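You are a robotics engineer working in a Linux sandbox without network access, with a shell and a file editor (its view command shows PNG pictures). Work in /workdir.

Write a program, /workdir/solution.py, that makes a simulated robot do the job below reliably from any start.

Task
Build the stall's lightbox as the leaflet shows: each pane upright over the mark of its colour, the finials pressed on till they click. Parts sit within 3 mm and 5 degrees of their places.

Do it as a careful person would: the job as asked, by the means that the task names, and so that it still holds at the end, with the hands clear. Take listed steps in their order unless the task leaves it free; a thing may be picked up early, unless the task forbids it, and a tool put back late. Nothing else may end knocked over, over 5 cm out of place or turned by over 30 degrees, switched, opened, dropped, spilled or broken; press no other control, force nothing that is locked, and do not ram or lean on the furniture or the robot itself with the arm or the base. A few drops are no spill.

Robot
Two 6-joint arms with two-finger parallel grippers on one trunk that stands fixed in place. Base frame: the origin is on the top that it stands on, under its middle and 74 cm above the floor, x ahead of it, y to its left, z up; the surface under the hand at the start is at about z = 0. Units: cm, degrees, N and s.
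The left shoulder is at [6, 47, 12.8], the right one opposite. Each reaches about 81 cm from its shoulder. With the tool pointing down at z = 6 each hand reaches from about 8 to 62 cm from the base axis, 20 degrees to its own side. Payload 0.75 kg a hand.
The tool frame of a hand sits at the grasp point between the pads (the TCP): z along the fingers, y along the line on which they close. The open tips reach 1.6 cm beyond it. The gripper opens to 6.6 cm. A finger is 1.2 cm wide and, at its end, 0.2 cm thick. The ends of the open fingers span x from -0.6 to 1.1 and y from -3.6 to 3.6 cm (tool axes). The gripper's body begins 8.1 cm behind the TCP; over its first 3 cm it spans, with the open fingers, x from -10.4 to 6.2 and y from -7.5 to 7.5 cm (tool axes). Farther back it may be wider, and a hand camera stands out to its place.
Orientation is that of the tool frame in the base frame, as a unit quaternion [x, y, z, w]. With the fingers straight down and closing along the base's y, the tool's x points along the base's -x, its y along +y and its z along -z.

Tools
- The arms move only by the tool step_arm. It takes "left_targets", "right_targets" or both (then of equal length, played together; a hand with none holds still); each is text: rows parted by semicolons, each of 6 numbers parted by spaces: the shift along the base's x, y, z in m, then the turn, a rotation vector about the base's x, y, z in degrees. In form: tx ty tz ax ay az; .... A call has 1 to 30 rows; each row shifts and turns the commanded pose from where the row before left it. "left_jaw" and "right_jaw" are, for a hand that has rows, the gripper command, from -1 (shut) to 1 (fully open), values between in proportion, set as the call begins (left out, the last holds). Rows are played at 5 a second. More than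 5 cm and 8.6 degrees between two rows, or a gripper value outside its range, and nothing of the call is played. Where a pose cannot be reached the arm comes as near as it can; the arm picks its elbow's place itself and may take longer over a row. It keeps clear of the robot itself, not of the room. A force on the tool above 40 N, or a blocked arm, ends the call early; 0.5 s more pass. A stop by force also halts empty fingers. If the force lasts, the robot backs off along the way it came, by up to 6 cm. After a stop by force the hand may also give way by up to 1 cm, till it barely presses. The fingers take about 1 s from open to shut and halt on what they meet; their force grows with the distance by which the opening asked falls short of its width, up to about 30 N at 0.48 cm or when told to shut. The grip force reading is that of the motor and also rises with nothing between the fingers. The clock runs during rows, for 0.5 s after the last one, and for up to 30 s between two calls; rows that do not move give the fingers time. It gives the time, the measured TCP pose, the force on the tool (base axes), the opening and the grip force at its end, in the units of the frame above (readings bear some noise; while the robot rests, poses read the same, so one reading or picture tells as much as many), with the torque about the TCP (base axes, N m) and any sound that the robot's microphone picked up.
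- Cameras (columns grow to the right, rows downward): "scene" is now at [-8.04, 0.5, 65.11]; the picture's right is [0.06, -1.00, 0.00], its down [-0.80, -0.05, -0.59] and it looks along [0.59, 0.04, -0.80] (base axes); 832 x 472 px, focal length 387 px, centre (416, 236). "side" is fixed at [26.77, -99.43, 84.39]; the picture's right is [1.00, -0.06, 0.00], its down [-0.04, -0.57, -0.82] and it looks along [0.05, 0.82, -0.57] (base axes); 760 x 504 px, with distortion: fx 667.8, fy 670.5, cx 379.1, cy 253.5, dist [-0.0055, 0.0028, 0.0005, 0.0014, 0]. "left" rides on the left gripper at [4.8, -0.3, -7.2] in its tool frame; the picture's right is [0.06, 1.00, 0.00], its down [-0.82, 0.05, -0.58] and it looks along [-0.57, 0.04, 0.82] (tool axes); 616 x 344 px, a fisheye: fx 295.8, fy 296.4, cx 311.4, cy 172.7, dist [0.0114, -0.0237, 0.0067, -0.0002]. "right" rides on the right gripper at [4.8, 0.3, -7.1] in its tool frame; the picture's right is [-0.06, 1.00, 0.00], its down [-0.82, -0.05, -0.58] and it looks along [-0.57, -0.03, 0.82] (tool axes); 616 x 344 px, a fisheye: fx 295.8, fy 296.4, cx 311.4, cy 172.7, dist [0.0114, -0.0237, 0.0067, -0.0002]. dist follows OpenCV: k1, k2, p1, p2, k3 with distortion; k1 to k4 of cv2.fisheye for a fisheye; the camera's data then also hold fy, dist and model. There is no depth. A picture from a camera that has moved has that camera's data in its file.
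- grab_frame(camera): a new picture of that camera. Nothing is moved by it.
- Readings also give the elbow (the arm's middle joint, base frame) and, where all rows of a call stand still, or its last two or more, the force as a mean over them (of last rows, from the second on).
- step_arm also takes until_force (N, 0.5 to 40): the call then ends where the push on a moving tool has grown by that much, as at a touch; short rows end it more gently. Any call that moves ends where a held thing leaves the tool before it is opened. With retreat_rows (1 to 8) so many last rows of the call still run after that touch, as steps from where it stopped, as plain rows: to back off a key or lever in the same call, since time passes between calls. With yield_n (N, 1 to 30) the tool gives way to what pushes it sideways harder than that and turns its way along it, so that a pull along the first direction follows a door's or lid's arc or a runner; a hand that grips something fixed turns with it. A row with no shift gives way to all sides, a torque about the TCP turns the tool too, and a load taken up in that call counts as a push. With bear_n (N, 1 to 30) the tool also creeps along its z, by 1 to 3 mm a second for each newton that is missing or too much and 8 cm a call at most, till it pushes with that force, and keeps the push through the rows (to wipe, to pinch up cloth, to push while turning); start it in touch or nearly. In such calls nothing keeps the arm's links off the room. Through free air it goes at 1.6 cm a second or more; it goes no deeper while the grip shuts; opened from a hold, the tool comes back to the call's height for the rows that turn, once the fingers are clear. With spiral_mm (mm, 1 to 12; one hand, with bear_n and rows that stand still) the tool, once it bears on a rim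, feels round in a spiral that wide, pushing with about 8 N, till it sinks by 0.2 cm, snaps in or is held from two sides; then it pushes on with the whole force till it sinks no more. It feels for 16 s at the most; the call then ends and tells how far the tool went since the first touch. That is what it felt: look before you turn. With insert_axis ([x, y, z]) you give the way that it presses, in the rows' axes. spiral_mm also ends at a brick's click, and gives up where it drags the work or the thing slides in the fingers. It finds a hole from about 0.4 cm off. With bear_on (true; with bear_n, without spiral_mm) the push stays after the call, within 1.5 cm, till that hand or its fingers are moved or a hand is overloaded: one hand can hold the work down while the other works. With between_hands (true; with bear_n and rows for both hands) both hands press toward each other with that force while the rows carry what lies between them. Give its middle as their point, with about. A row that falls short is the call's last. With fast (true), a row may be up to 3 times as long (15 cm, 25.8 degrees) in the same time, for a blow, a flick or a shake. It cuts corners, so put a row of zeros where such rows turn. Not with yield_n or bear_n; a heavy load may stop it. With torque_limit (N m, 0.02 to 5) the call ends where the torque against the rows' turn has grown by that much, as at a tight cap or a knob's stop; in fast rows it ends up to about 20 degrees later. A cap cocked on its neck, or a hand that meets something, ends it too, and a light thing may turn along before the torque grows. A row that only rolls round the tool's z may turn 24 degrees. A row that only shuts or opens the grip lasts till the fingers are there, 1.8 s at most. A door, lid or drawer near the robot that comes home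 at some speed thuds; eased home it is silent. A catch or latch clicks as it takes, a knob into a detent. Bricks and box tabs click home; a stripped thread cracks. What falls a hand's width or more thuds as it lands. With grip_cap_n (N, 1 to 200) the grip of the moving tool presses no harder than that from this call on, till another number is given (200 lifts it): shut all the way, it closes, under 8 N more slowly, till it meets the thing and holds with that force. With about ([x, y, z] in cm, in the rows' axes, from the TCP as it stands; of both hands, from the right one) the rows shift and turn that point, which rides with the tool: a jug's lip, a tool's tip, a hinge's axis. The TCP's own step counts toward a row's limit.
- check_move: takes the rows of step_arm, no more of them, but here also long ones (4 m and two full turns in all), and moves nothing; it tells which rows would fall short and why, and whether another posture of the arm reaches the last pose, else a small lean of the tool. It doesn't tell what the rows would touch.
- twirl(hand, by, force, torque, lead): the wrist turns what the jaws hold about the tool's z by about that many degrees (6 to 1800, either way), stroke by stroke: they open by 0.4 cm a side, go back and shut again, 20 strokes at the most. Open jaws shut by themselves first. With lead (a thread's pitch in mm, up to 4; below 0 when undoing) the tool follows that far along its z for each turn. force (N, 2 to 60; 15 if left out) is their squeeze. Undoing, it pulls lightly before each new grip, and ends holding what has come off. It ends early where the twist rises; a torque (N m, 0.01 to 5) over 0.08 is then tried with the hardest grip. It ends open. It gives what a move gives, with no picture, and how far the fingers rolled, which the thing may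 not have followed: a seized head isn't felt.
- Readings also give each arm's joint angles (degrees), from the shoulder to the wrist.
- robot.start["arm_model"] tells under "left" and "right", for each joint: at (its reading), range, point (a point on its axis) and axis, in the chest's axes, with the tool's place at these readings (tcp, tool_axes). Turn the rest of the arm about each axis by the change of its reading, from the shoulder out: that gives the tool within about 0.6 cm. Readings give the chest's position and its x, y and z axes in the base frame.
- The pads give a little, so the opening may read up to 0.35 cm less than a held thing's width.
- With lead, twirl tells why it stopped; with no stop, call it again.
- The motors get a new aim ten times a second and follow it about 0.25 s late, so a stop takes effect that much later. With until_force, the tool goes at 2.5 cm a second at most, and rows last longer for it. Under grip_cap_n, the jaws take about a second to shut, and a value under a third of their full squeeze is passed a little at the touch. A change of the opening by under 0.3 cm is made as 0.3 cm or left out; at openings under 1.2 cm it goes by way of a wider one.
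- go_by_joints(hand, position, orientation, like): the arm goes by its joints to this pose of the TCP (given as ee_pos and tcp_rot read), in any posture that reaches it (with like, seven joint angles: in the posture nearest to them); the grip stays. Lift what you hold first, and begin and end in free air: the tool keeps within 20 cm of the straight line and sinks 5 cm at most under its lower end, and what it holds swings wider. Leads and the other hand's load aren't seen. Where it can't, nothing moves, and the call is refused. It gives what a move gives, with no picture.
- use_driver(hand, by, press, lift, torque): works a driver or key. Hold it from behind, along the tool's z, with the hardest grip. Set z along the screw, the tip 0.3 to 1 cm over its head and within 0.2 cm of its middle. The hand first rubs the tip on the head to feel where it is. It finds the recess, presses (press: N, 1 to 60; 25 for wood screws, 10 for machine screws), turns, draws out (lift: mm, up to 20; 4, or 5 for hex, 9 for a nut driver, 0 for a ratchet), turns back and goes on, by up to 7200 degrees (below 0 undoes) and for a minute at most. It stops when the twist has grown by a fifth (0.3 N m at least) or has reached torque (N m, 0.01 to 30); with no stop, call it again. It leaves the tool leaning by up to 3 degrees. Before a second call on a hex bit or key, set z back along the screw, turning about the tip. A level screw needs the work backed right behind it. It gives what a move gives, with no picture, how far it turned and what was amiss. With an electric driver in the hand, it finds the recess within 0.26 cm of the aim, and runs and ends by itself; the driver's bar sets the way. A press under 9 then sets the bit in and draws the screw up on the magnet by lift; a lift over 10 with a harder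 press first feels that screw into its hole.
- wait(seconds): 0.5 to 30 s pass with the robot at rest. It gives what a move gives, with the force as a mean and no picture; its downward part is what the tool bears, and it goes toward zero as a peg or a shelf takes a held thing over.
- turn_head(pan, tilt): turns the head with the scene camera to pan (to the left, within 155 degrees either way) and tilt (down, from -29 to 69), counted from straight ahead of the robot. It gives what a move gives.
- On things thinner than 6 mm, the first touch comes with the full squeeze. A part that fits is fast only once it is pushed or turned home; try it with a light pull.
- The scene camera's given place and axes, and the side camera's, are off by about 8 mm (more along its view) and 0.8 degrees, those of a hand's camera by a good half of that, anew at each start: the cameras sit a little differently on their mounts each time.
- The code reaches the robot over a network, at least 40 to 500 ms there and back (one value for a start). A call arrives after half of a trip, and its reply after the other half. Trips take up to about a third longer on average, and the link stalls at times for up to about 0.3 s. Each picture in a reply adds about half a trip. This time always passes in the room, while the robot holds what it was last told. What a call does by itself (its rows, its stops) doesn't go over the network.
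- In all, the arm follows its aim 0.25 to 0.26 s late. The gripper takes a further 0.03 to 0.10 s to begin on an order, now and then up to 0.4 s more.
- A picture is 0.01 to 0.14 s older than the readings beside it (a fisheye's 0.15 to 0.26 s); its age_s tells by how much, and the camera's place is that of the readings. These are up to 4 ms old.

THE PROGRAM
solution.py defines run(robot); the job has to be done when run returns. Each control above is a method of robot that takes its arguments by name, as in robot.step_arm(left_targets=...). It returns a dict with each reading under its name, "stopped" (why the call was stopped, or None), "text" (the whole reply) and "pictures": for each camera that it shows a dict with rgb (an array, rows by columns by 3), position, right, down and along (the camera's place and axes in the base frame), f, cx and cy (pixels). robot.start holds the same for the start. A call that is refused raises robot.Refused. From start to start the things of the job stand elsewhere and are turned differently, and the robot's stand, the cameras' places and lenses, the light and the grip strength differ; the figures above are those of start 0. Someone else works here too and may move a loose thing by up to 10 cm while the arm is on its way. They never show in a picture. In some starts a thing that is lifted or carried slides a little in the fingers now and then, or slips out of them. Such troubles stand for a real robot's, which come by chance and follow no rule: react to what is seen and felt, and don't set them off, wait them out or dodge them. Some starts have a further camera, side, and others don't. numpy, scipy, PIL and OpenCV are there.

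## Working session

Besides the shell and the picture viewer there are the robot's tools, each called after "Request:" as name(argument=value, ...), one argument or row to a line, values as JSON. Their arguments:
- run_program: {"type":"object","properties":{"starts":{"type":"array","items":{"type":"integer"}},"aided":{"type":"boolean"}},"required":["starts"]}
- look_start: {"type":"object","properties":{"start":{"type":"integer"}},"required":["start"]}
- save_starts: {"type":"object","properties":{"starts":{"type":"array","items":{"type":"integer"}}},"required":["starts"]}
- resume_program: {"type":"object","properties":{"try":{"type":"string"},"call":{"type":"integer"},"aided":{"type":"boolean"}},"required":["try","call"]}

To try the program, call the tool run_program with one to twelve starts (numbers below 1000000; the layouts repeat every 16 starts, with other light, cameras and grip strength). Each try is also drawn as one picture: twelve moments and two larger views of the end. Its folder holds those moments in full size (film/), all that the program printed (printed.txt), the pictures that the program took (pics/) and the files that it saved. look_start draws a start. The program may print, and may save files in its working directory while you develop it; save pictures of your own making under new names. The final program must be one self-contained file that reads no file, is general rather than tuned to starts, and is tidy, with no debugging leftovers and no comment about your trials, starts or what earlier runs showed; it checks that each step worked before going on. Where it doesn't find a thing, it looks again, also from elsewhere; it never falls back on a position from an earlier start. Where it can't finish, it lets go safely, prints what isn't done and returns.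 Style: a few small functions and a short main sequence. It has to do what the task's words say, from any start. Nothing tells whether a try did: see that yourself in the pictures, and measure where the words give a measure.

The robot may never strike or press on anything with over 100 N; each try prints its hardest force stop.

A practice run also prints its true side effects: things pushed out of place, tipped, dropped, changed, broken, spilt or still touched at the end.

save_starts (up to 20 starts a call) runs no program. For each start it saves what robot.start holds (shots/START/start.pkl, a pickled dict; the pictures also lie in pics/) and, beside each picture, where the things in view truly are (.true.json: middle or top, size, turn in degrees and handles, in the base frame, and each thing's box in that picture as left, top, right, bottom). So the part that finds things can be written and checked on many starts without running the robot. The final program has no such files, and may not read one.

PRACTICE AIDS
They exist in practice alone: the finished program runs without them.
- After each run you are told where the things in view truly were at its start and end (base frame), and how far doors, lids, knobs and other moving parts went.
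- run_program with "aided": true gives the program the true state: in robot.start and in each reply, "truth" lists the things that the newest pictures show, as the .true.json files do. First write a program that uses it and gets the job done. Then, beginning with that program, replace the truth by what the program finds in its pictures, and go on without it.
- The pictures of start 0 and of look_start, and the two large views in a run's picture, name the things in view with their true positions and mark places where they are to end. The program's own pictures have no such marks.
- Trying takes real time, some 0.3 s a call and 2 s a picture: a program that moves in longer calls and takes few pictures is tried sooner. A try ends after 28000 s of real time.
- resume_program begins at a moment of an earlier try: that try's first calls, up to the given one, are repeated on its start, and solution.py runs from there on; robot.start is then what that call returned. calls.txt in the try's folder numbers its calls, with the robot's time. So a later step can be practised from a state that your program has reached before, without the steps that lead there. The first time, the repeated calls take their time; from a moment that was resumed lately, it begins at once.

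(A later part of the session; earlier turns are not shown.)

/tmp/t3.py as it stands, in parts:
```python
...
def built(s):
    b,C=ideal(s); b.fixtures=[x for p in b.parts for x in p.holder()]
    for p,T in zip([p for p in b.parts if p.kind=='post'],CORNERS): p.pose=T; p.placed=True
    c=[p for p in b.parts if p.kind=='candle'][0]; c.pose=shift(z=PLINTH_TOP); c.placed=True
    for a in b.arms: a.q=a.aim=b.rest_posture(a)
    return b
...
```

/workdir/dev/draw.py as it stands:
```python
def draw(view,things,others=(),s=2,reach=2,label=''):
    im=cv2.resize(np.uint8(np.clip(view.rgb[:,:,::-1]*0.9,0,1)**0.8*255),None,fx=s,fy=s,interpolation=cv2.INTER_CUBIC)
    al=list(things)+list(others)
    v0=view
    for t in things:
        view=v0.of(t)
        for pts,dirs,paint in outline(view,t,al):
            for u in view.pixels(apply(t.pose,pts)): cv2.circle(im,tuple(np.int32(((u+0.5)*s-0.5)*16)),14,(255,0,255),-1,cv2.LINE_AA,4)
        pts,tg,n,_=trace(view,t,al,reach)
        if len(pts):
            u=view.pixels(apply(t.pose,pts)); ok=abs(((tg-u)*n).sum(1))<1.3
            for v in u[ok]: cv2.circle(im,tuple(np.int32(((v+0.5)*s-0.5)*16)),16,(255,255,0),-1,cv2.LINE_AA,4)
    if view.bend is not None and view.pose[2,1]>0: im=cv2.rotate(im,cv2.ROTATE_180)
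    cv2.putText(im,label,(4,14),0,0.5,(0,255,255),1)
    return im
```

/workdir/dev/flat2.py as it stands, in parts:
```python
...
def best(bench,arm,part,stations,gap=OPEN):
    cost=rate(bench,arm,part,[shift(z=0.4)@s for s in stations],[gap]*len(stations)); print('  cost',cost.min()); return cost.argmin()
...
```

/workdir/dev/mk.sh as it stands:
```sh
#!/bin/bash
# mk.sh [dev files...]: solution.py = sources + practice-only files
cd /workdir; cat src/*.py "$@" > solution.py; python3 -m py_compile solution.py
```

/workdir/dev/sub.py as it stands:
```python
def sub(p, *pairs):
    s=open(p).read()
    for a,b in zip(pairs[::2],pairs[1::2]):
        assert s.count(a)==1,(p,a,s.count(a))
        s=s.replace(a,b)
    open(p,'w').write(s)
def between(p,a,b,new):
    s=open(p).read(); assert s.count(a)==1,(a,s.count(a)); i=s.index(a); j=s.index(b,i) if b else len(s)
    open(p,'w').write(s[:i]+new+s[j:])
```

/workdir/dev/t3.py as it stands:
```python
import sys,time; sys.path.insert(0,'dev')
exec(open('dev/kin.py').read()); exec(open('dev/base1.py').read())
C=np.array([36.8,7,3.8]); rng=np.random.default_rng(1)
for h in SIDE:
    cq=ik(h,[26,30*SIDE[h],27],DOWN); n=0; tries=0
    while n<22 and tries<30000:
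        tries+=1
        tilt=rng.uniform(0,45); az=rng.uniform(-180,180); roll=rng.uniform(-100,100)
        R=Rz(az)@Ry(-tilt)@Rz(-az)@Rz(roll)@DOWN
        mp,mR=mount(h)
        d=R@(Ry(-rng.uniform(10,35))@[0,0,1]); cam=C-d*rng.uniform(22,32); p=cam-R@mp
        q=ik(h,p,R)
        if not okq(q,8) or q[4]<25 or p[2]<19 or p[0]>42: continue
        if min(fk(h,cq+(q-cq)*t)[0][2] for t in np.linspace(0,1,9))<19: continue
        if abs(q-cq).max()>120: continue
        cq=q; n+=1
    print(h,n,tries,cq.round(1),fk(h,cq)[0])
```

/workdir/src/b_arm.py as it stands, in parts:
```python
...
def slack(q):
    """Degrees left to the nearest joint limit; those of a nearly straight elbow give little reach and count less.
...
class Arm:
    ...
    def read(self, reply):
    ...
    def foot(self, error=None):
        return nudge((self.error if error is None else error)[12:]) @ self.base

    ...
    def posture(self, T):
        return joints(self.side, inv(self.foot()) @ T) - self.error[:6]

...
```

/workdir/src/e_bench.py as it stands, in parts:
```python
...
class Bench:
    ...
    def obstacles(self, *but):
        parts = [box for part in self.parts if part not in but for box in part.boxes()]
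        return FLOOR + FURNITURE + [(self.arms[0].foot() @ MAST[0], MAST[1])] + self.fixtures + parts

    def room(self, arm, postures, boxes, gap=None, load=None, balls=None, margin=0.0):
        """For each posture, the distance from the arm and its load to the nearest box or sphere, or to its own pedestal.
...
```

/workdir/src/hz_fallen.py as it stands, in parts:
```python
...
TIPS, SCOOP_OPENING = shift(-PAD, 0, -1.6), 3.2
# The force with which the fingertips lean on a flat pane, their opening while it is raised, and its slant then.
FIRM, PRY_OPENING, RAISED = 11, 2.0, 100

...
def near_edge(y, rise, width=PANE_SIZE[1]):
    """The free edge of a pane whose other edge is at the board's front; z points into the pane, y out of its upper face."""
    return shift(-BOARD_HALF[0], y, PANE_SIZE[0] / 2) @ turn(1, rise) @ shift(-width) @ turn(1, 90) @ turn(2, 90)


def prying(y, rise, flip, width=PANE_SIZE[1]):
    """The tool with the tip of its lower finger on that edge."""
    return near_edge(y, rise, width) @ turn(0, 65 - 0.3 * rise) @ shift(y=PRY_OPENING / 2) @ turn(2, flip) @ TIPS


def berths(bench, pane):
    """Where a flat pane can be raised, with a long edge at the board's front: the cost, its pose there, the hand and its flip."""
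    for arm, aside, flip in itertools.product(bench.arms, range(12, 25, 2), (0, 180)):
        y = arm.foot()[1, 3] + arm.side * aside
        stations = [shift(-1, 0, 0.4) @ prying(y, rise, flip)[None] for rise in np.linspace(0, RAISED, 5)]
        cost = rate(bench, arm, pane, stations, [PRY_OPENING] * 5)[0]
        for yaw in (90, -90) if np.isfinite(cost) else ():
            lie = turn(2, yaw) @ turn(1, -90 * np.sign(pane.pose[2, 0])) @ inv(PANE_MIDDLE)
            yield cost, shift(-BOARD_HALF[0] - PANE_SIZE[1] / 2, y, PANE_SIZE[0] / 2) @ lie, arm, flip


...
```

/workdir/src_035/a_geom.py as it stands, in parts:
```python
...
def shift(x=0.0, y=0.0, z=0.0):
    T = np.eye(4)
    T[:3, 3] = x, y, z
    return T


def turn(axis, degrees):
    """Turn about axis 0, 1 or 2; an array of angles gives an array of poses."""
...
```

```bash
cd /workdir; dev/mk.sh; cat > /tmp/t6.py <<'EOF'
__name__='x'
exec(open('/tmp/t3.py').read())
for st in (0,2,4,5):
  b=built(st); pane=[p for p in b.parts if p.kind=='pane' and p.colour=='pink'][0]
  for k in (0.3,0.35,0.4):
    for arm in b.arms:
      s=''
      for aside in range(10,31,2):
        y=arm.foot()[1,3]+arm.side*aside; best=None
        for flip in (0,180):
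            at=np.array([shift(-1,0,.4)@near_edge(y,r)@turn(0,65-k*r)@shift(y=1)@turn(2,flip)@TIPS for r in np.linspace(0,100,5)])
            q=arm.posture(at); sl=slack(q); room=b.room(arm,np.nan_to_num(q),b.obstacles(pane)[2:],2.0,margin=0.6)
            sc=min(sl.min()-2.5,room.min())
            if best is None or sc>best[0]: best=(sc,'%d:%s'%(aside,'ok' if sc>0 else 'S%d/%.0f'%(sl.argmin(),sl.min()) if sl.min()<2.5 else 'R%d/%.1f'%(room.argmin(),room.min())))
        s+=' '+best[1]
      print(st,k,arm.name,s)
EOF
python3 /tmp/t6.py
```

```text
[[  0.     0.87   0.5  -25.41]
 [  1.     0.    -0.    -0.35]
 [ -0.     0.5   -0.87   2.39]
 [  0.     0.     0.     1.  ]]
0 0.3 left  10:R4/-2.3 12:R4/-1.6 14:R4/-1.8 16:R4/-3.2 18:R4/-1.2 20:ok 22:ok 24:ok 26:ok 28:ok 30:ok
0 0.3 right  10:R4/-1.8 12:R4/-3.2 14:R4/-1.9 16:R4/-1.9 18:R4/-1.9 20:R4/-1.9 22:R4/-1.9 24:R4/-1.8 26:R4/-1.9 28:R4/-1.9 30:R4/-1.9
0 0.35 left  10:R4/-2.3 12:R0/-1.1 14:R4/-1.7 16:R4/-2.8 18:R4/-1.2 20:ok 22:ok 24:ok 26:ok 28:ok 30:ok
0 0.35 right  10:R4/-1.7 12:R4/-2.8 14:R4/-1.2 16:R4/-0.7 18:R4/-0.7 20:R4/-0.7 22:R4/-0.7 24:R4/-0.7 26:R4/-0.7 28:R4/-0.7 30:R4/-0.7
0 0.4 left  10:R4/-1.9 12:R0/-1.1 14:R4/-1.2 16:R4/-1.7 18:R4/-0.7 20:ok 22:ok 24:ok 26:ok 28:ok 30:ok
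0 0.4 right  10:R4/-1.2 12:R4/-1.7 14:R4/-0.7 16:ok 18:ok 20:ok 22:ok 24:ok 26:ok 28:ok 30:ok
2 0.3 left  10:R4/-2.8 12:R4/-2.2 14:R0/-0.5 16:ok 18:ok 20:ok 22:ok 24:ok 26:ok 28:ok 30:ok
2 0.3 right  10:R4/-2.3 12:R4/-1.5 14:R4/-1.5 16:R4/-2.8 18:R4/-2.2 20:R4/-1.9 22:R4/-1.9 24:R4/-1.9 26:R4/-1.9 28:R4/-1.9 30:R4/-1.9
2 0.35 left  10:R4/-2.6 12:R4/-2.1 14:R0/-0.5 16:ok 18:ok 20:ok 22:ok 24:ok 26:ok 28:ok 30:ok
2 0.35 right  10:R4/-2.3 12:R4/-1.5 14:R4/-0.8 16:R4/-2.6 18:R4/-2.1 20:R4/-0.7 22:R4/-0.7 24:R4/-0.7 26:R4/-0.7 28:R4/-0.7 30:R4/-0.7
2 0.4 left  10:R4/-1.7 12:R4/-1.4 14:R0/-0.5 16:ok 18:ok 20:ok 22:ok 24:ok 26:ok 28:ok 30:ok
2 0.4 right  10:R4/-2.7 12:R0/-1.1 14:R0/-0.5 16:R4/-1.7 18:R4/-1.4 20:ok 22:ok 24:ok 26:ok 28:ok 30:ok
4 0.3 left  10:R4/-1.6 12:R4/-1.5 14:R4/-2.7 16:R4/-2.3 18:R4/-2.5 20:R4/-2.3 22:R4/-1.6 24:R4/-1.8 26:R4/-3.2 28:R4/-1.2 30:ok
4 0.3 right  10:R4/-1.9 12:R4/-1.9 14:R4/-1.8 16:R4/-1.9 18:R4/-1.9 20:R4/-1.9 22:R4/-1.9 24:R4/-1.9 26:R4/-1.9 28:R4/-1.4 30:ok
4 0.35 left  10:R4/-1.6 12:R0/-1.1 14:R4/-2.6 16:R4/-2.3 18:R4/-2.2 20:R4/-2.3 22:R4/-0.8 24:R4/-1.7 26:R4/-2.8 28:R4/-1.2 30:ok
4 0.35 right  10:R0/-1.1 12:R0/-1.1 14:R4/-0.7 16:R4/-0.7 18:R4/-0.7 20:R4/-0.7 22:R4/-0.7 24:R4/-0.7 26:R4/-0.7 28:R4/-0.5 30:ok
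4 0.4 left  10:R0/-1.1 12:R0/-1.1 14:R4/-1.6 16:R4/-2.3 18:R4/-1.7 20:R4/-1.9 22:R4/-0.2 24:R4/-1.2 26:R4/-1.7 28:R4/-0.7 30:ok
4 0.4 right  10:R0/-1.1 12:R0/-1.1 14:R0/-0.5 16:ok 18:ok 20:ok 22:ok 24:ok 26:ok 28:ok 30:ok
5 0.3 left  10:R4/-3.3 12:R4/-2.4 14:R4/-2.3 16:R4/-1.5 18:R4/-1.5 20:R4/-2.8 22:R4/-2.2 24:R4/-0.4 26:ok 28:ok 30:ok
5 0.3 right  10:R4/-1.9 12:R4/-1.9 14:R4/-1.9 16:R4/-1.9 18:R4/-1.9 20:R4/-1.9 22:R4/-1.9 24:R4/-1.9 26:R4/-1.9 28:R4/-1.9 30:R4/-1.9
5 0.35 left  10:R4/-2.8 12:R4/-2.3 14:R4/-2.3 16:R4/-1.5 18:R4/-0.8 20:R4/-2.6 22:R4/-2.1 24:R4/-0.2 26:ok 28:ok 30:ok
5 0.35 right  10:R0/-1.1 12:R0/-1.1 14:R4/-0.7 16:R4/-0.7 18:R4/-0.7 20:R4/-0.7 22:R4/-0.7 24:R4/-0.7 26:R4/-0.7 28:R4/-0.7 30:R4/-0.7
5 0.4 left  10:R4/-1.7 12:R4/-2.3 14:R4/-2.7 16:R4/-1.0 18:R4/-0.4 20:R4/-1.7 22:R4/-1.4 24:ok 26:ok 28:ok 30:ok
5 0.4 right  10:R0/-1.1 12:R0/-1.1 14:R0/-0.5 16:ok 18:ok 20:ok 22:ok 24:ok 26:ok 28:ok 30:ok
```

```bash
cd /workdir; cat > /tmp/ed.py <<'EOF'
exec(open('/workdir/dev/sub.py').read())
p='src/hz_fallen.py'
sub(p,'FIRM, PRY_OPENING, RAISED = 11, 2.0, 100','FIRM, PRY_OPENING, RAISED = 11, 2.4, 98','65 - 0.3 * rise','65 - 0.39 * rise','range(12, 25, 2)','range(16, 31, 2)',
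 '[PRY_OPENING] * 5)[0]','[PRY_OPENING] * 5)[0] + (aside / 20) ** 3')
EOF
python3 /tmp/ed.py; dev/mk.sh; time python3 /tmp/t5.py; dev/mk.sh dev/draw.py dev/dbg.py dev/fall2.py
```

```text
[[  0.     0.87   0.5  -25.41]
 [  1.     0.    -0.    -0.35]
 [ -0.     0.5   -0.87   2.39]
 [  0.     0.     0.     1.  ]]
0.18048310279846191
  flat [-24.    17.77   0.2 ] 28 2.6 2.1 left [-21.   22.    0.2] left t 0.2
  flat [-12.    -5.95   1.  ] 28 5.9 1.8 right [-21.  -18.    0.2] right t 0.2
  flat [-24.    -0.27   0.2 ] 28 3.7 1.8 left [-21.   20.    0.2] left t 0.4
  flat [-26.   -10.16   0.2 ] 28 1.9 1.8 right [-21.  -18.    0.2] right t 0.3
  flat [-12.    -4.59   1.  ] 28 inf 1.9 left [-21.   18.    0.2] left t 0.2
  flat [-26.  -13.2   0.2] 28 1.0 1.8 right [-21.  -18.    0.2] right t 0.2
  flat [-12.    -3.17   1.  ] 28 inf 1.9 left [-21.   18.    0.2] left t 0.1
  flat [-12.    -0.64   1.  ] 28 6.0 1.8 right [-21.  -18.    0.2] right t 0.2
  flat [-12.    18.65   1.  ] 28 9.0 2.1 left [-21.   22.    0.2] left t 0.2
  flat [-24.     9.95   0.2 ] 28 2.0 2.1 left [-21.   22.    0.2] left t 0.3
  flat [-26.   -23.22   0.2 ] 28 5.6 2.9 right [-21.  -17.    0.2] right t 0.2
  flat [-24.     3.86   0.2 ] 28 6.4 1.2 left [-21.   21.    0.2] left t 0.3
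  flat [-24.  -13.3   0.2] 28 1.9 2.6 right [-21.  -19.    0.2] right t 0.2
  flat [-26.     8.89   0.2 ] 28 8.3 1.2 left [-21.   21.    0.2] left t 0.3
  flat [-26.     5.75   0.2 ] 28 3.0 1.2 left [-21.   21.    0.2] left t 0.2
  flat [-24.   -16.39   0.2 ] 28 4.7 2.6 right [-21.  -19.    0.2] right t 0.2
  flat [-26.    13.76   0.2 ] 28 2.5 1.7 left [-21.   25.    0.2] left t 0.2
  flat [-24.   -24.68   0.2 ] 28 1.9 2.9 right [-21.  -17.    0.2] right t 0.2
  flat [-26.   12.6   0.2] 28 1.4 1.2 left [-21.   21.    0.2] left t 0.2
  flat [-26.    11.23   0.2 ] 28 4.9 2.0 left [-21.   27.    0.2] left t 0.3
  flat [-12.   -3.3   1. ] 18 inf 4.4 left [-21.   18.    0.2] left t 0.1
  flat [-24.  -23.9   0.2] 18 1.6 1.2 right [-21.  -30.    0.2] right t 0.2
  flat [-26.    12.21   0.2 ] 18 3.8 4.4 left [-21.   18.    0.2] left t 0.1
  flat [-12.     9.58   1.  ] 18 3.6 4.4 left [-21.   18.    0.2] left t 0.1
  flat [-26.   -22.18   0.2 ] 18 1.9 1.8 right [-21.  -28.    0.2] right t 0.3
  flat [-12.   -10.75   1.  ] 18 inf 4.4 left [-21.   18.    0.2] left t 0.1
  flat [-12.    -7.17   1.  ] 18 inf 4.4 left [-21.   18.    0.2] left t 0.1
  flat [-24.   -20.23   0.2 ] 18 2.3 1.2 right [-21.  -30.    0.2] right t 0.2
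  flat [-24.     7.64   0.2 ] 18 7.0 4.4 left [-21.   18.    0.2] left t 0.1
  flat [-26.     3.45   0.2 ] 18 3.1 4.4 left [-21.   18.    0.2] left t 0.1
real	0m6.667s
user	0m6.808s
sys	0m0.052s
```

Request:
run_program(
  starts=[0,3,4,5],
  aided=true,
)

```text
start 0: the program ran to its end; ended at 405 s after 189 calls; force stops 0; side effects: sl pane orange is still touched; picture: runs/042_start0/film.png
truly, at the start (base frame, cm): green lightbox pane middle [46.5, -30.5, 7.1], turned -90.0 degrees; orange lightbox pane middle [35.0, -30.5, 7.1], turned -90.0 degrees; yellow lightbox pane middle [35.0, -17.0, 7.1], turned -90.0 degrees; pink lightbox pane middle [46.5, -17.0, 7.1], turned -90.0 degrees; grooved post middle [45.3, 35.0, 9.0], turned -180.0 degrees; grooved post middle [45.3, 29.0, 9.0], turned 90.0 degrees; grooved post middle [45.3, 23.0, 9.0], turned -180.0 degrees; grooved post middle [45.3, 17.0, 9.0], turned 90.0 degrees; battery candle middle [24.9, -13.4, 4.2], turned -102.0 degrees; lightbox roof middle [32.4, 33.0, 3.5], turned 78.0 degrees; brass finial middle [30.4, -8.9, 1.6], turned 132.0 degrees; brass finial middle [22.4, 9.6, 1.6], turned 58.0 degrees; brass finial middle [28.8, -21.8, 1.6], turned 16.0 degrees; brass finial middle [30.0, -27.1, 1.6], turned -136.0 degrees; lightbox plinth middle [36.8, 2.0, 2.8], turned -90.0 degrees; lightbox board middle [36.8, 2.0, 1.5], turned -90.0 degrees
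truly, at the end (base frame, cm): green lightbox pane middle [46.5, -30.5, 7.1], turned -90.0 degrees; orange lightbox pane middle [36.3, -3.4, 27.6], turned 1.0 degrees; yellow lightbox pane middle [35.2, -17.0, 7.0], turned -90.0 degrees; pink lightbox pane middle [46.5, -17.0, 7.1], turned -90.0 degrees; grooved post middle [45.3, 35.0, 9.0], turned -180.0 degrees; grooved post middle [45.3, 29.0, 9.0], turned 90.0 degrees; grooved post middle [45.3, 23.0, 9.0], turned -180.0 degrees; grooved post middle [45.3, 17.0, 9.0], turned 90.0 degrees; battery candle middle [25.0, -13.4, 4.2], turned -102.0 degrees; lightbox roof middle [32.4, 33.0, 3.5], turned 78.0 degrees; brass finial middle [30.5, -8.9, 1.6], turned 132.0 degrees; brass finial middle [22.4, 9.6, 1.6], turned 58.0 degrees; brass finial middle [28.9, -21.8, 1.6], turned 16.0 degrees; brass finial middle [30.0, -27.1, 1.6], turned -136.0 degrees; lightbox plinth middle [36.8, 2.0, 2.8], turned -90.0 degrees; lightbox board middle [36.8, 2.0, 1.5], turned -90.0 degrees
7 d 0.90 miss [-0.05 -0.09 -0.06  0.01 -0.55 -0.7 ] F [-3.6  2.6 -1.9] T [-0.05, 0.09, -0.08] roll 0.0 yaw -179 [-21.  -18.4   0.3] yaw 0 tilt 90 [0.0, 0.5]
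      pry_up 3 r 9.83 d 1.08 miss [-0.04 -0.09  0.13 -0.14 -0.73 -1.09] F [-5.7 -2.1 -2.1] T [0.03, 0.11, -0.05] roll 0.0 yaw -179 
      pry_up 7 r 9.80 d 1.20 miss [ 0.01 -0.11  0.21 -0.03 -1.08 -0.99] F [-7.3 -1.  -2.1] T [0.02, 0.13, -0.04] roll 0.0 yaw -179 
      pry_up 14 r 9.82 d 1.20 miss [ 0.07 -0.14  0.39  0.2  -1.26 -1.1 ] F [-8.2 -1.1 -0.9] T [-0.06, 0.12, -0.04] roll 0.0 yaw -179 
      pry_up 22 r 9.83 d 1.20 miss [ 0.2  -0.14  0.42 -0.08 -1.1  -1.  ] F [-7.3 -1.4  0.2] T [-0.05, 0.07, -0.04] roll 0.0 yaw -179 
      pry_up 31 r 9.90 d 1.20 miss [ 0.25 -0.15  0.48 -0.26 -1.37 -0.9 ] F [-6.9 -1.5  1.6] T [-0.04, 0.11, -0.02] roll 0.0 yaw -179 
      pry_up 39 r 9.92 d 1.20 miss [ 0.45 -0.2   0.62 -0.07 -1.08 -1.02] F [-7.4 -3.   3.4] T [-0.01, 0.09, -0.05] roll 0.0 yaw -179 
      pry_up 48 r 9.95 d 1.20 miss [ 0.37 -0.27  0.38 -0.65 -0.96 -0.51] F [-6.3 -4.4  4.8] T [-0.02, 0.07, -0.01] roll 0.0 yaw -179 
      pry_up 56 r 9.96 d 1.20 miss [ 0.96 -0.39  0.85  0.13 -1.68 -1.25] F [-8.5 -3.7  7.4] T [-0.07, 0.21, 0.01] roll 0.0 yaw -179 
      pry_up 64 r 9.93 d 1.20 miss [ 1.18 -0.45  0.76 -0.38 -1.8  -0.92] F [-9.  -3.7 10.8] T [-0.08, 0.25, 0.02] roll 0.0 yaw -179 
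      pry_up 73 r 9.91 d 1.13 miss [ 1.16 -0.55  0.51 -0.5  -1.77 -0.56] F [-8.3 -4.6 14.3] T [-0.07, 0.28, 0.0] roll 0.0 yaw -179 
      pry_up 81 r 9.90 d 1.01 miss [ 0.76 -0.59  0.2  -0.95 -1.47 -0.03] F [-4.5 -2.3 14.5] T [-0.12, 0.31, -0.01] roll 0.0 yaw -180 
      pry_up 90 r 9.89 d 0.91 miss [ 0.47 -0.58  0.07 -1.42 -1.2   0.68] F [-2.2 -2.4 16.2] T [-0.06, 0.28, 0.02] roll 0.0 yaw -180 
      pry_up 98 r 9.86 d 0.78 miss [ 0.15 -0.62 -0.01 -1.12 -1.07  1.11] F [-0.5 -0.6 14.3] T [-0.09, 0.23, -0.03] roll 0.0 yaw 180 [-15.5 -18.1   5. ] yaw 180 tilt 90 [0.0, 10.0]
      pry_up 98 r 9.86 d 0.70 miss [ 0.04 -0.18  0.17  0.13 -0.87  0.48] F [ 0.4 -1.2 -1.8] T [0.06, 0.02, 0.02] roll 0.0 yaw 179 [-14.6 -18.2   4.7] yaw 180 tilt 90 [0.0, 9.5]
      pry_up 98 r 9.86 d 0.70 miss [ 0.19 -0.14  0.38  0.3  -0.64  0.34] F [0.  0.5 0.8] T [-0.02, -0.01, -0.04] roll 0.0 yaw 179 [-14.6 -18.1   4.7] yaw 180 tilt 90 [0.0, 9.4]
   take_up #185 gap 0.30 est [-16.39 -18.06   7.84] | [-16.4 -18.    8.1] yaw 179 tilt 90 [3.9, 12.3]
   plan right False True
RESCUED t=405 est [-0.22 -5.44 27.32] | [-0.5 -5.4 27.6] yaw 1 tilt 1 [21.3, 33.9]

start 3: the program ran to its end; ended at 332 s after 168 calls; force stops 0; side effects: sl pane yellow is still touched; picture: runs/042_start3/film.png
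truly, at the start (base frame, cm): green lightbox pane middle [46.5, -30.5, 7.1], turned -90.0 degrees; orange lightbox pane middle [35.0, -30.5, 7.1], turned -90.0 degrees; yellow lightbox pane middle [35.0, -17.0, 7.1], turned -90.0 degrees; pink lightbox pane middle [46.5, -17.0, 7.1], turned -90.0 degrees; grooved post middle [45.3, 35.0, 9.0], turned -180.0 degrees; grooved post middle [45.3, 29.0, 9.0], turned 90.0 degrees; grooved post middle [45.3, 23.0, 9.0], turned -180.0 degrees; grooved post middle [45.3, 17.0, 9.0], turned 90.0 degrees; battery candle middle [18.8, 21.1, 3.4], turned 165.0 degrees; lightbox roof middle [30.8, 31.0, 3.5], turned -90.0 degrees; brass finial middle [26.4, 6.4, 1.6], turned -106.0 degrees; brass finial middle [26.4, -0.3, 1.6], turned -149.0 degrees; brass finial middle [29.6, -33.4, 1.6], turned -76.0 degrees; brass finial middle [25.2, -26.2, 1.6], turned -170.0 degrees; lightbox plinth middle [36.8, 2.0, 2.8], turned -90.0 degrees; lightbox board middle [36.8, 2.0, 1.5], turned -90.0 degrees
truly, at the end (base frame, cm): green lightbox pane middle [46.5, -30.5, 7.1], turned -90.0 degrees; orange lightbox pane middle [35.0, -30.5, 7.1], turned -90.0 degrees; yellow lightbox pane middle [42.3, 2.0, 27.6], turned 90.0 degrees; pink lightbox pane middle [46.5, -17.0, 7.1], turned -90.0 degrees; grooved post middle [45.3, 35.0, 9.0], turned -180.0 degrees; grooved post middle [45.3, 29.0, 9.0], turned 90.0 degrees; grooved post middle [45.3, 23.0, 9.0], turned -180.0 degrees; grooved post middle [45.3, 17.0, 9.0], turned 90.0 degrees; battery candle middle [18.8, 21.1, 3.4], turned 165.0 degrees; lightbox roof middle [30.8, 31.0, 3.5], turned -90.0 degrees; brass finial middle [26.4, 6.4, 1.6], turned -106.0 degrees; brass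 finial middle [26.4, -0.3, 1.6], turned -149.0 degrees; brass finial middle [29.7, -33.4, 1.6], turned -76.0 degrees; brass finial middle [25.3, -26.2, 1.6], turned -170.0 degrees; lightbox plinth middle [36.8, 2.0, 2.8], turned -90.0 degrees; lightbox board middle [36.8, 2.0, 1.5], turned -90.0 degrees
54] F [-6.5 -1.6 -1.2] T [0.02, 0.1, -0.01] roll 0.0 yaw -180 
      pry_up 7 r 9.88 d 1.16 miss [-0.03 -0.1   0.05 -0.25 -1.12 -0.59] F [-8.  -1.4 -1.3] T [0.08, 0.13, -0.04] roll 0.0 yaw -180 
      pry_up 14 r 9.87 d 1.20 miss [ 0.06 -0.09  0.27 -0.46 -1.04 -0.73] F [-8.2 -1.4  0.5] T [0.12, 0.15, -0.05] roll 0.0 yaw -179 
      pry_up 22 r 9.90 d 1.20 miss [ 0.16 -0.12  0.53 -0.08 -1.17 -0.37] F [-7.7 -1.6  0.4] T [-0.03, 0.12, 0.0] roll 0.0 yaw -180 
      pry_up 31 r 9.90 d 1.20 miss [ 0.32 -0.15  0.66 -0.15 -1.34 -0.72] F [-8.8 -2.4  2.4] T [-0.05, 0.12, -0.01] roll 0.0 yaw -179 
      pry_up 39 r 9.91 d 1.20 miss [ 0.4  -0.17  0.57 -0.29 -1.13 -0.44] F [-7.9 -3.6  2.5] T [-0.01, 0.11, -0.02] roll 0.0 yaw -180 
      pry_up 48 r 9.92 d 1.20 miss [ 0.83 -0.23  1.02  0.27 -1.89 -0.47] F [-9.  -4.4  5.8] T [-0.02, 0.22, -0.04] roll 0.0 yaw -180 
      pry_up 56 r 9.88 d 1.20 miss [ 0.94 -0.3   0.88  0.11 -1.97 -0.69] F [-10.   -4.8   8. ] T [-0.1, 0.22, 0.03] roll 0.0 yaw -179 
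      pry_up 64 r 9.83 d 1.17 miss [ 1.29 -0.39  0.83  0.28 -2.12 -0.87] F [-10.4  -7.7  10.9] T [-0.09, 0.25, 0.1] roll 0.0 yaw -179 
      pry_up 73 r 9.83 d 1.09 miss [ 0.91 -0.56  0.45 -0.65 -1.74 -0.24] F [-7.4 -4.2 13.3] T [-0.07, 0.27, 0.0] roll 0.0 yaw -180 
      pry_up 81 r 9.77 d 0.99 miss [ 0.77 -0.81  0.23 -1.15 -1.42  0.57] F [-5.4 -2.5 16.1] T [-0.07, 0.27, 0.01] roll 0.0 yaw 180 
      pry_up 90 r 9.74 d 0.85 miss [ 0.43 -0.74  0.07 -1.46 -1.27  1.55] F [-1.9 -0.1 15.1] T [-0.05, 0.3, 0.0] roll 0.0 yaw 179 
      pry_up 98 r 9.72 d 0.74 miss [ 0.23 -0.73 -0.01 -1.55 -0.8   1.65] F [ 0.  2. 14.] T [-0.1, 0.22, -0.16] roll 0.0 yaw 179 [-15.6 -18.2   5. ] yaw 179 tilt 90 [0.0, 10.0]
      pry_up 98 r 9.72 d 0.67 miss [ 0.12 -0.21  0.32  0.07 -0.72  1.18] F [-0.7 -0.8 -2. ] T [0.06, 0.0, -0.04] roll 0.0 yaw 179 [-14.6 -18.3   4.7] yaw 180 tilt 90 [0.0, 9.4]
      pry_up 98 r 9.72 d 0.67 miss [-0.05  0.05  0.32  0.22 -0.73  1.22] F [0.7 0.4 0.7] T [-0.05, 0.03, -0.03] roll 0.0 yaw 179 [-15.7 -18.3   4. ] yaw 175 tilt 90 [0.0, 8.1]
   take_up #153 gap 0.30 est [-16.33 -18.72   7.97] | [-16.7 -18.1   7.6] yaw 175 tilt 89 [3.3, 11.9]
   plan left True True
 [2] #158 close_on yellow pane true [-7.9  0.6 18.9] yaw 92 tilt 39 | est-true [-0.01 -0.31 -0.66] yaw 0.6 tilt 39.8 fit 0.71/79 moved [-0.03  0.22  0.14  1.08 -0.11 -0.3 ]
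   close_on #163 left gap 0.30 tip [-0.   -0.9   7.43] skew -0
RESCUED t=331 est [ 5.53  0.17 26.94] | [ 5.5  0.  27.6] yaw 90 tilt 2 [21.3, 33.9]

start 4: the program ran to its end; ended at 278 s after 156 calls; force stops 2, the hardest at 58 N; side effects: none; picture: runs/042_start4/film.png
truly, at the start (base frame, cm): green lightbox pane middle [46.5, -20.5, 7.1], turned -90.0 degrees; orange lightbox pane middle [35.0, -20.5, 7.1], turned -90.0 degrees; yellow lightbox pane middle [35.0, -7.0, 7.1], turned -90.0 degrees; pink lightbox pane middle [46.5, -7.0, 7.1], turned -90.0 degrees; grooved post middle [45.3, 45.0, 9.0], turned 180.0 degrees; grooved post middle [45.3, 39.0, 9.0], turned 90.0 degrees; grooved post middle [45.3, 33.0, 9.0], turned 180.0 degrees; grooved post middle [45.3, 27.0, 9.0], turned 90.0 degrees; battery candle middle [18.5, 10.6, 3.4], turned -64.0 degrees; lightbox roof middle [30.7, 38.8, 3.5], turned 91.0 degrees; brass finial middle [22.9, -0.8, 1.6], turned -179.0 degrees; brass finial middle [18.4, 19.8, 0.8], turned 42.0 degrees; brass finial middle [20.8, -14.7, 1.6], turned 175.0 degrees; brass finial middle [32.1, -24.4, 1.6], turned 172.0 degrees; lightbox plinth middle [36.8, 12.0, 2.8], turned -90.0 degrees; lightbox board middle [36.8, 12.0, 1.5], turned -90.0 degrees
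truly, at the end (base frame, cm): green lightbox pane middle [46.5, -20.5, 7.1], turned -90.0 degrees; orange lightbox pane middle [35.0, -20.5, 7.1], turned -90.0 degrees; yellow lightbox pane middle [35.0, -7.0, 7.1], turned -90.0 degrees; pink lightbox pane middle [14.6, 31.4, 0.2], turned -168.0 degrees; grooved post middle [45.4, 45.0, 9.0], turned 180.0 degrees; grooved post middle [45.4, 39.0, 9.0], turned 90.0 degrees; grooved post middle [45.4, 33.0, 9.0], turned 180.0 degrees; grooved post middle [45.4, 27.0, 9.0], turned 90.0 degrees; battery candle middle [18.5, 10.6, 3.4], turned -64.0 degrees; lightbox roof middle [30.8, 38.8, 3.5], turned 91.0 degrees; brass finial middle [22.9, -0.8, 1.6], turned -179.0 degrees; brass finial middle [18.4, 19.8, 0.8], turned 42.0 degrees; brass finial middle [20.9, -14.7, 1.6], turned 175.0 degrees; brass finial middle [32.1, -24.4, 1.6], turned 172.0 degrees; orange t-shirt middle [33.7, -40.8, 3.2], its own corners (two of the hem, then the upper outer ends) [[33.3, -32.9, 0.1], [34.1, -40.1, 0.1], [23.9, -45.7, 0.1], [41.4, -35.3, 0.1]], the middle of its top edge [31.4, -49.2, 0.5], 20% lying open; lightbox plinth middle [36.8, 12.0, 2.8], turned -90.0 degrees
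iss [ 0.76  2.2   0.04  4.72  2.47 -2.38] F [-12.3  -9.8   9.4] T [-0.29, 0.13, 0.53] roll -4.8 yaw 92 
   #132 t=241 stopped in row 5 (left hand): the force on the tool passed its limit at 58 N (the readings are from after the stop); the commanded pose is now the measured one []
Setback: the left arm was stopped: stopped in row 5 (left hand): the force on the tool passed its limit at 58 N (the readings are from after the stop); the commanded pose is now the measured one.
       [-22.4  19.4   0.2] yaw -165 tilt 90 [0.0, 0.4]
   scoop #136 False
      slide_flat -1 r 0.00 d 0.40 miss [-0.02 -0.01  0.02  0.16 -0.05  0.  ] F [ 0.1 -0.2  0.8] T [0.02, -0.03, 0.02] roll 0.0 yaw 148 
      slide_flat -1 r 0.00 d 0.40 miss [ 0.34 -0.04  0.07 -0.08 -0.21  0.31] F [-6.4  8.  16.2] T [-0.09, -0.34, 0.18] roll 0.1 yaw 147 
      slide_flat -1 r 0.00 d 0.27 miss [ 0.4  -0.01 -0.04  0.46 -0.54  0.02] F [-4.5  0.4  5. ] T [0.21, 0.25, 0.01] roll 1.4 yaw 148 
      slide_flat -1 r 0.00 d 0.42 miss [ 0.74  0.09  0.06  0.25 -0.43  0.32] F [-9.2  8.7 17.2] T [-0.24, -0.43, 0.17] roll 0.1 yaw 147 [-22.4  19.4   0.2] yaw -165 tilt 90 [0.0, 0.4]
      slide_flat -1 r 0.00 d 0.27 miss [ 0.12  0.33 -0.16  1.15 -0.16 -0.16] F [-1.4 -2.1  2.1] T [0.07, 0.15, 0.11] roll 2.1 yaw 141 
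      slide_flat -1 r 0.00 d 0.49 miss [ 0.14  0.45 -0.01  1.83 -0.09 -0.14] F [-0.5 -5.   3.1] T [0.06, 0.06, 0.09] roll 1.4 yaw 135 
      slide_flat -1 r 0.00 d 0.69 miss [ 0.09  0.62  0.01  2.32 -0.08 -0.11] F [-1.7 -5.1  4.9] T [0.02, 0.14, 0.15] roll 1.1 yaw 129 
      slide_flat -1 r 0.00 d 0.84 miss [ 0.07  1.01 -0.02  2.95 -0.04 -0.76] F [-2.5 -7.   6.1] T [0.0, 0.15, 0.23] roll 0.7 yaw 123 
      slide_flat -1 r 0.00 d 0.96 miss [ 0.08  1.16 -0.01  3.41 -0.28 -0.16] F [-2.5 -9.   8. ] T [0.06, 0.11, 0.16] roll 0.3 yaw 116 
      slide_flat -1 r 0.00 d 1.04 miss [ 0.1   1.49 -0.02  4.44 -0.29 -0.25] F [-2.7 -9.9  9.7] T [0.12, 0.16, 0.21] roll -0.2 yaw 110 
      slide_flat -1 r 0.00 d 1.07 miss [ 0.06  1.45  0.03  4.09 -0.21 -0.4 ] F [-1.7 -9.8  9.2] T [0.09, 0.09, 0.13] roll -0.8 yaw 103 
      slide_flat -1 r 0.00 d 1.11 miss [ 0.15  1.8  -0.    4.59 -0.54 -1.17] F [ -3.7 -10.3  10.6] T [0.12, 0.11, 0.24] roll -1.3 yaw 98 
   #152 t=273  ["left hand out of reach, approached as far as the arm can: row 5 (row 5: the arm would meet the robot's body; short by 0.4 cm and 1.0 degrees)"]
Setback: the left arm was stopped: out of reach.
       [-22.2  19.4   0.2] yaw -168 tilt 90 [0.0, 0.4]
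FAILED

start 5: the program ran to its end; ended at 353 s after 200 calls; force stops 0; side effects: sl pane orange is still touched; picture: runs/042_start5/film.png
truly, at the start (base frame, cm): green lightbox pane middle [46.5, -25.5, 7.1], turned -90.0 degrees; orange lightbox pane middle [35.0, -25.5, 7.1], turned -90.0 degrees; yellow lightbox pane middle [35.0, -12.0, 7.1], turned -90.0 degrees; pink lightbox pane middle [46.5, -12.0, 7.1], turned -90.0 degrees; grooved post middle [45.3, 40.0, 9.0], turned -180.0 degrees; grooved post middle [45.3, 34.0, 9.0], turned 90.0 degrees; grooved post middle [45.3, 28.0, 9.0], turned -180.0 degrees; grooved post middle [45.3, 22.0, 9.0], turned 90.0 degrees; battery candle middle [23.7, 1.0, 4.2], turned -124.0 degrees; lightbox roof middle [31.7, 33.0, 3.5], turned 32.0 degrees; brass finial middle [31.2, -6.7, 1.6], turned -105.0 degrees; brass finial middle [18.1, 0.6, 0.8], turned -13.0 degrees; brass finial middle [30.3, -23.8, 1.6], turned -52.0 degrees; brass finial middle [25.3, -20.6, 1.6], turned -149.0 degrees; lightbox plinth middle [36.8, 7.0, 2.8], turned -90.0 degrees; lightbox board middle [36.8, 7.0, 1.5], turned -90.0 degrees
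truly, at the end (base frame, cm): green lightbox pane middle [46.5, -25.5, 7.1], turned -90.0 degrees; orange lightbox pane middle [37.1, 1.5, 27.4], turned -179.0 degrees; yellow lightbox pane middle [35.0, -12.0, 7.1], turned -90.0 degrees; pink lightbox pane middle [46.5, -12.0, 7.1], turned -90.0 degrees; grooved post middle [45.3, 40.0, 9.0], turned -180.0 degrees; grooved post middle [45.3, 34.0, 9.0], turned 90.0 degrees; grooved post middle [45.3, 28.0, 9.0], turned -180.0 degrees; grooved post middle [45.3, 22.0, 9.0], turned 90.0 degrees; battery candle middle [23.7, 1.0, 4.2], turned -124.0 degrees; lightbox roof middle [31.7, 33.0, 3.5], turned 32.0 degrees; brass finial middle [31.3, -6.7, 1.6], turned -105.0 degrees; brass finial middle [19.1, 1.4, 0.8], turned -6.0 degrees; brass finial middle [30.3, -23.8, 1.6], turned -52.0 degrees; brass finial middle [25.3, -20.6, 1.6], turned -149.0 degrees; lightbox plinth middle [36.8, 7.0, 2.8], turned -90.0 degrees; lightbox board middle [36.8, 7.0, 1.5], turned -90.0 degrees
  0.02  0.32 -0.67  0.8 ] F [-7.7  1.3 -1.4] T [0.02, 0.11, 0.04] roll 0.0 yaw -1 
      pry_up 7 r 9.99 d 1.17 miss [-0.01  0.17  0.1   0.29 -0.57  0.82] F [-7.4  1.4 -0.9] T [-0.05, 0.14, 0.03] roll 0.0 yaw -1 
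      pry_up 14 r 9.98 d 1.20 miss [ 0.05  0.2   0.24  0.12 -0.84  0.92] F [-8.2  2.8  0.7] T [0.06, 0.12, 0.07] roll 0.0 yaw -1 
      pry_up 22 r 10.00 d 1.20 miss [ 0.15  0.19  0.43  0.02 -1.03  0.89] F [-6.8  2.   0.3] T [0.01, 0.14, 0.05] roll 0.0 yaw -1 
      pry_up 31 r 10.02 d 1.20 miss [ 0.26  0.22  0.52 -0.   -1.07  0.74] F [-8.2  2.2  1.5] T [0.06, 0.13, 0.04] roll 0.0 yaw -1 
      pry_up 39 r 10.03 d 1.20 miss [ 0.33  0.3   0.49  0.35 -0.84  0.43] F [-6.1  3.1  3.1] T [0.03, 0.12, 0.05] roll 0.0 yaw -0 
      pry_up 48 r 10.02 d 1.20 miss [ 0.47  0.36  0.53  0.52 -1.06  0.51] F [-7.   3.9  5.3] T [0.01, 0.14, 0.07] roll 0.0 yaw -1 
      pry_up 56 r 10.00 d 1.20 miss [ 0.9   0.42  0.79  0.13 -1.67  0.88] F [-9.5  4.6  8.9] T [0.04, 0.19, -0.01] roll 0.0 yaw -1 
      pry_up 64 r 9.98 d 1.16 miss [ 1.    0.59  0.68  0.46 -1.81  0.47] F [-7.7  3.4 10.6] T [0.06, 0.19, 0.04] roll 0.0 yaw -1 
      pry_up 73 r 9.92 d 1.11 miss [ 0.88  0.6   0.44  0.46 -1.64  0.35] F [-7.2  4.8 14.2] T [0.11, 0.24, -0.05] roll 0.0 yaw -1 
      pry_up 81 r 9.86 d 0.99 miss [ 0.61  0.66  0.19  0.95 -1.19 -0.39] F [-4.5  5.  15.1] T [0.08, 0.31, 0.02] roll 0.0 yaw -0 
      pry_up 90 r 9.82 d 0.88 miss [ 0.17  0.64  0.07  1.38 -0.77 -1.09] F [-1.8  1.1 14.1] T [0.03, 0.23, 0.04] roll 0.0 yaw 0 
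      pry_up 98 r 9.77 d 0.80 miss [ 0.07  0.62  0.    0.99 -0.84 -1.67] F [ 0.4  0.2 12.6] T [0.08, 0.19, 0.07] roll 0.0 yaw 1 [-15.6   9.7   5. ] yaw -180 tilt 90 [0.0, 10.0]
      pry_up 98 r 9.77 d 0.76 miss [-0.09  0.34  0.11  0.08 -0.58 -0.57] F [ 0.9 -0.3 -1.7] T [-0.04, -0.02, 0.06] roll 0.0 yaw 1 [-14.6   9.8   4.7] yaw -180 tilt 90 [0.0, 9.4]
      pry_up 98 r 9.77 d 0.76 miss [ 0.08  0.12  0.39 -0.35 -0.82 -0.99] F [ 0.6 -0.3  0.4] T [0.01, -0.03, 0.03] roll 0.0 yaw 1 [-15.7   9.8   4.1] yaw -179 tilt 90 [0.0, 8.2]
   take_up #184 gap 0.30 est [-16.2    9.85   7.82] | [-16.5   9.5   7.8] yaw -178 tilt 90 [3.6, 11.9]
   plan right True True
 [2] #189 close_on orange pane true [ -7.7 -12.6  27.1] yaw -89 tilt 4 | est-true [ 0.29 -0.24 -0.29] yaw 1.1 tilt 4.4 fit 0.93/117 moved [-0.08  0.01 -0.07 -0.12  0.66 -0.04]
   close_on #194 right gap 0.30 tip [0.   1.21 7.8 ] skew 0
RESCUED t=353 est [ 0.13 -5.55 26.79] | [ 0.3 -5.5 27.4] yaw -179 tilt 1 [21.1, 33.6]
```

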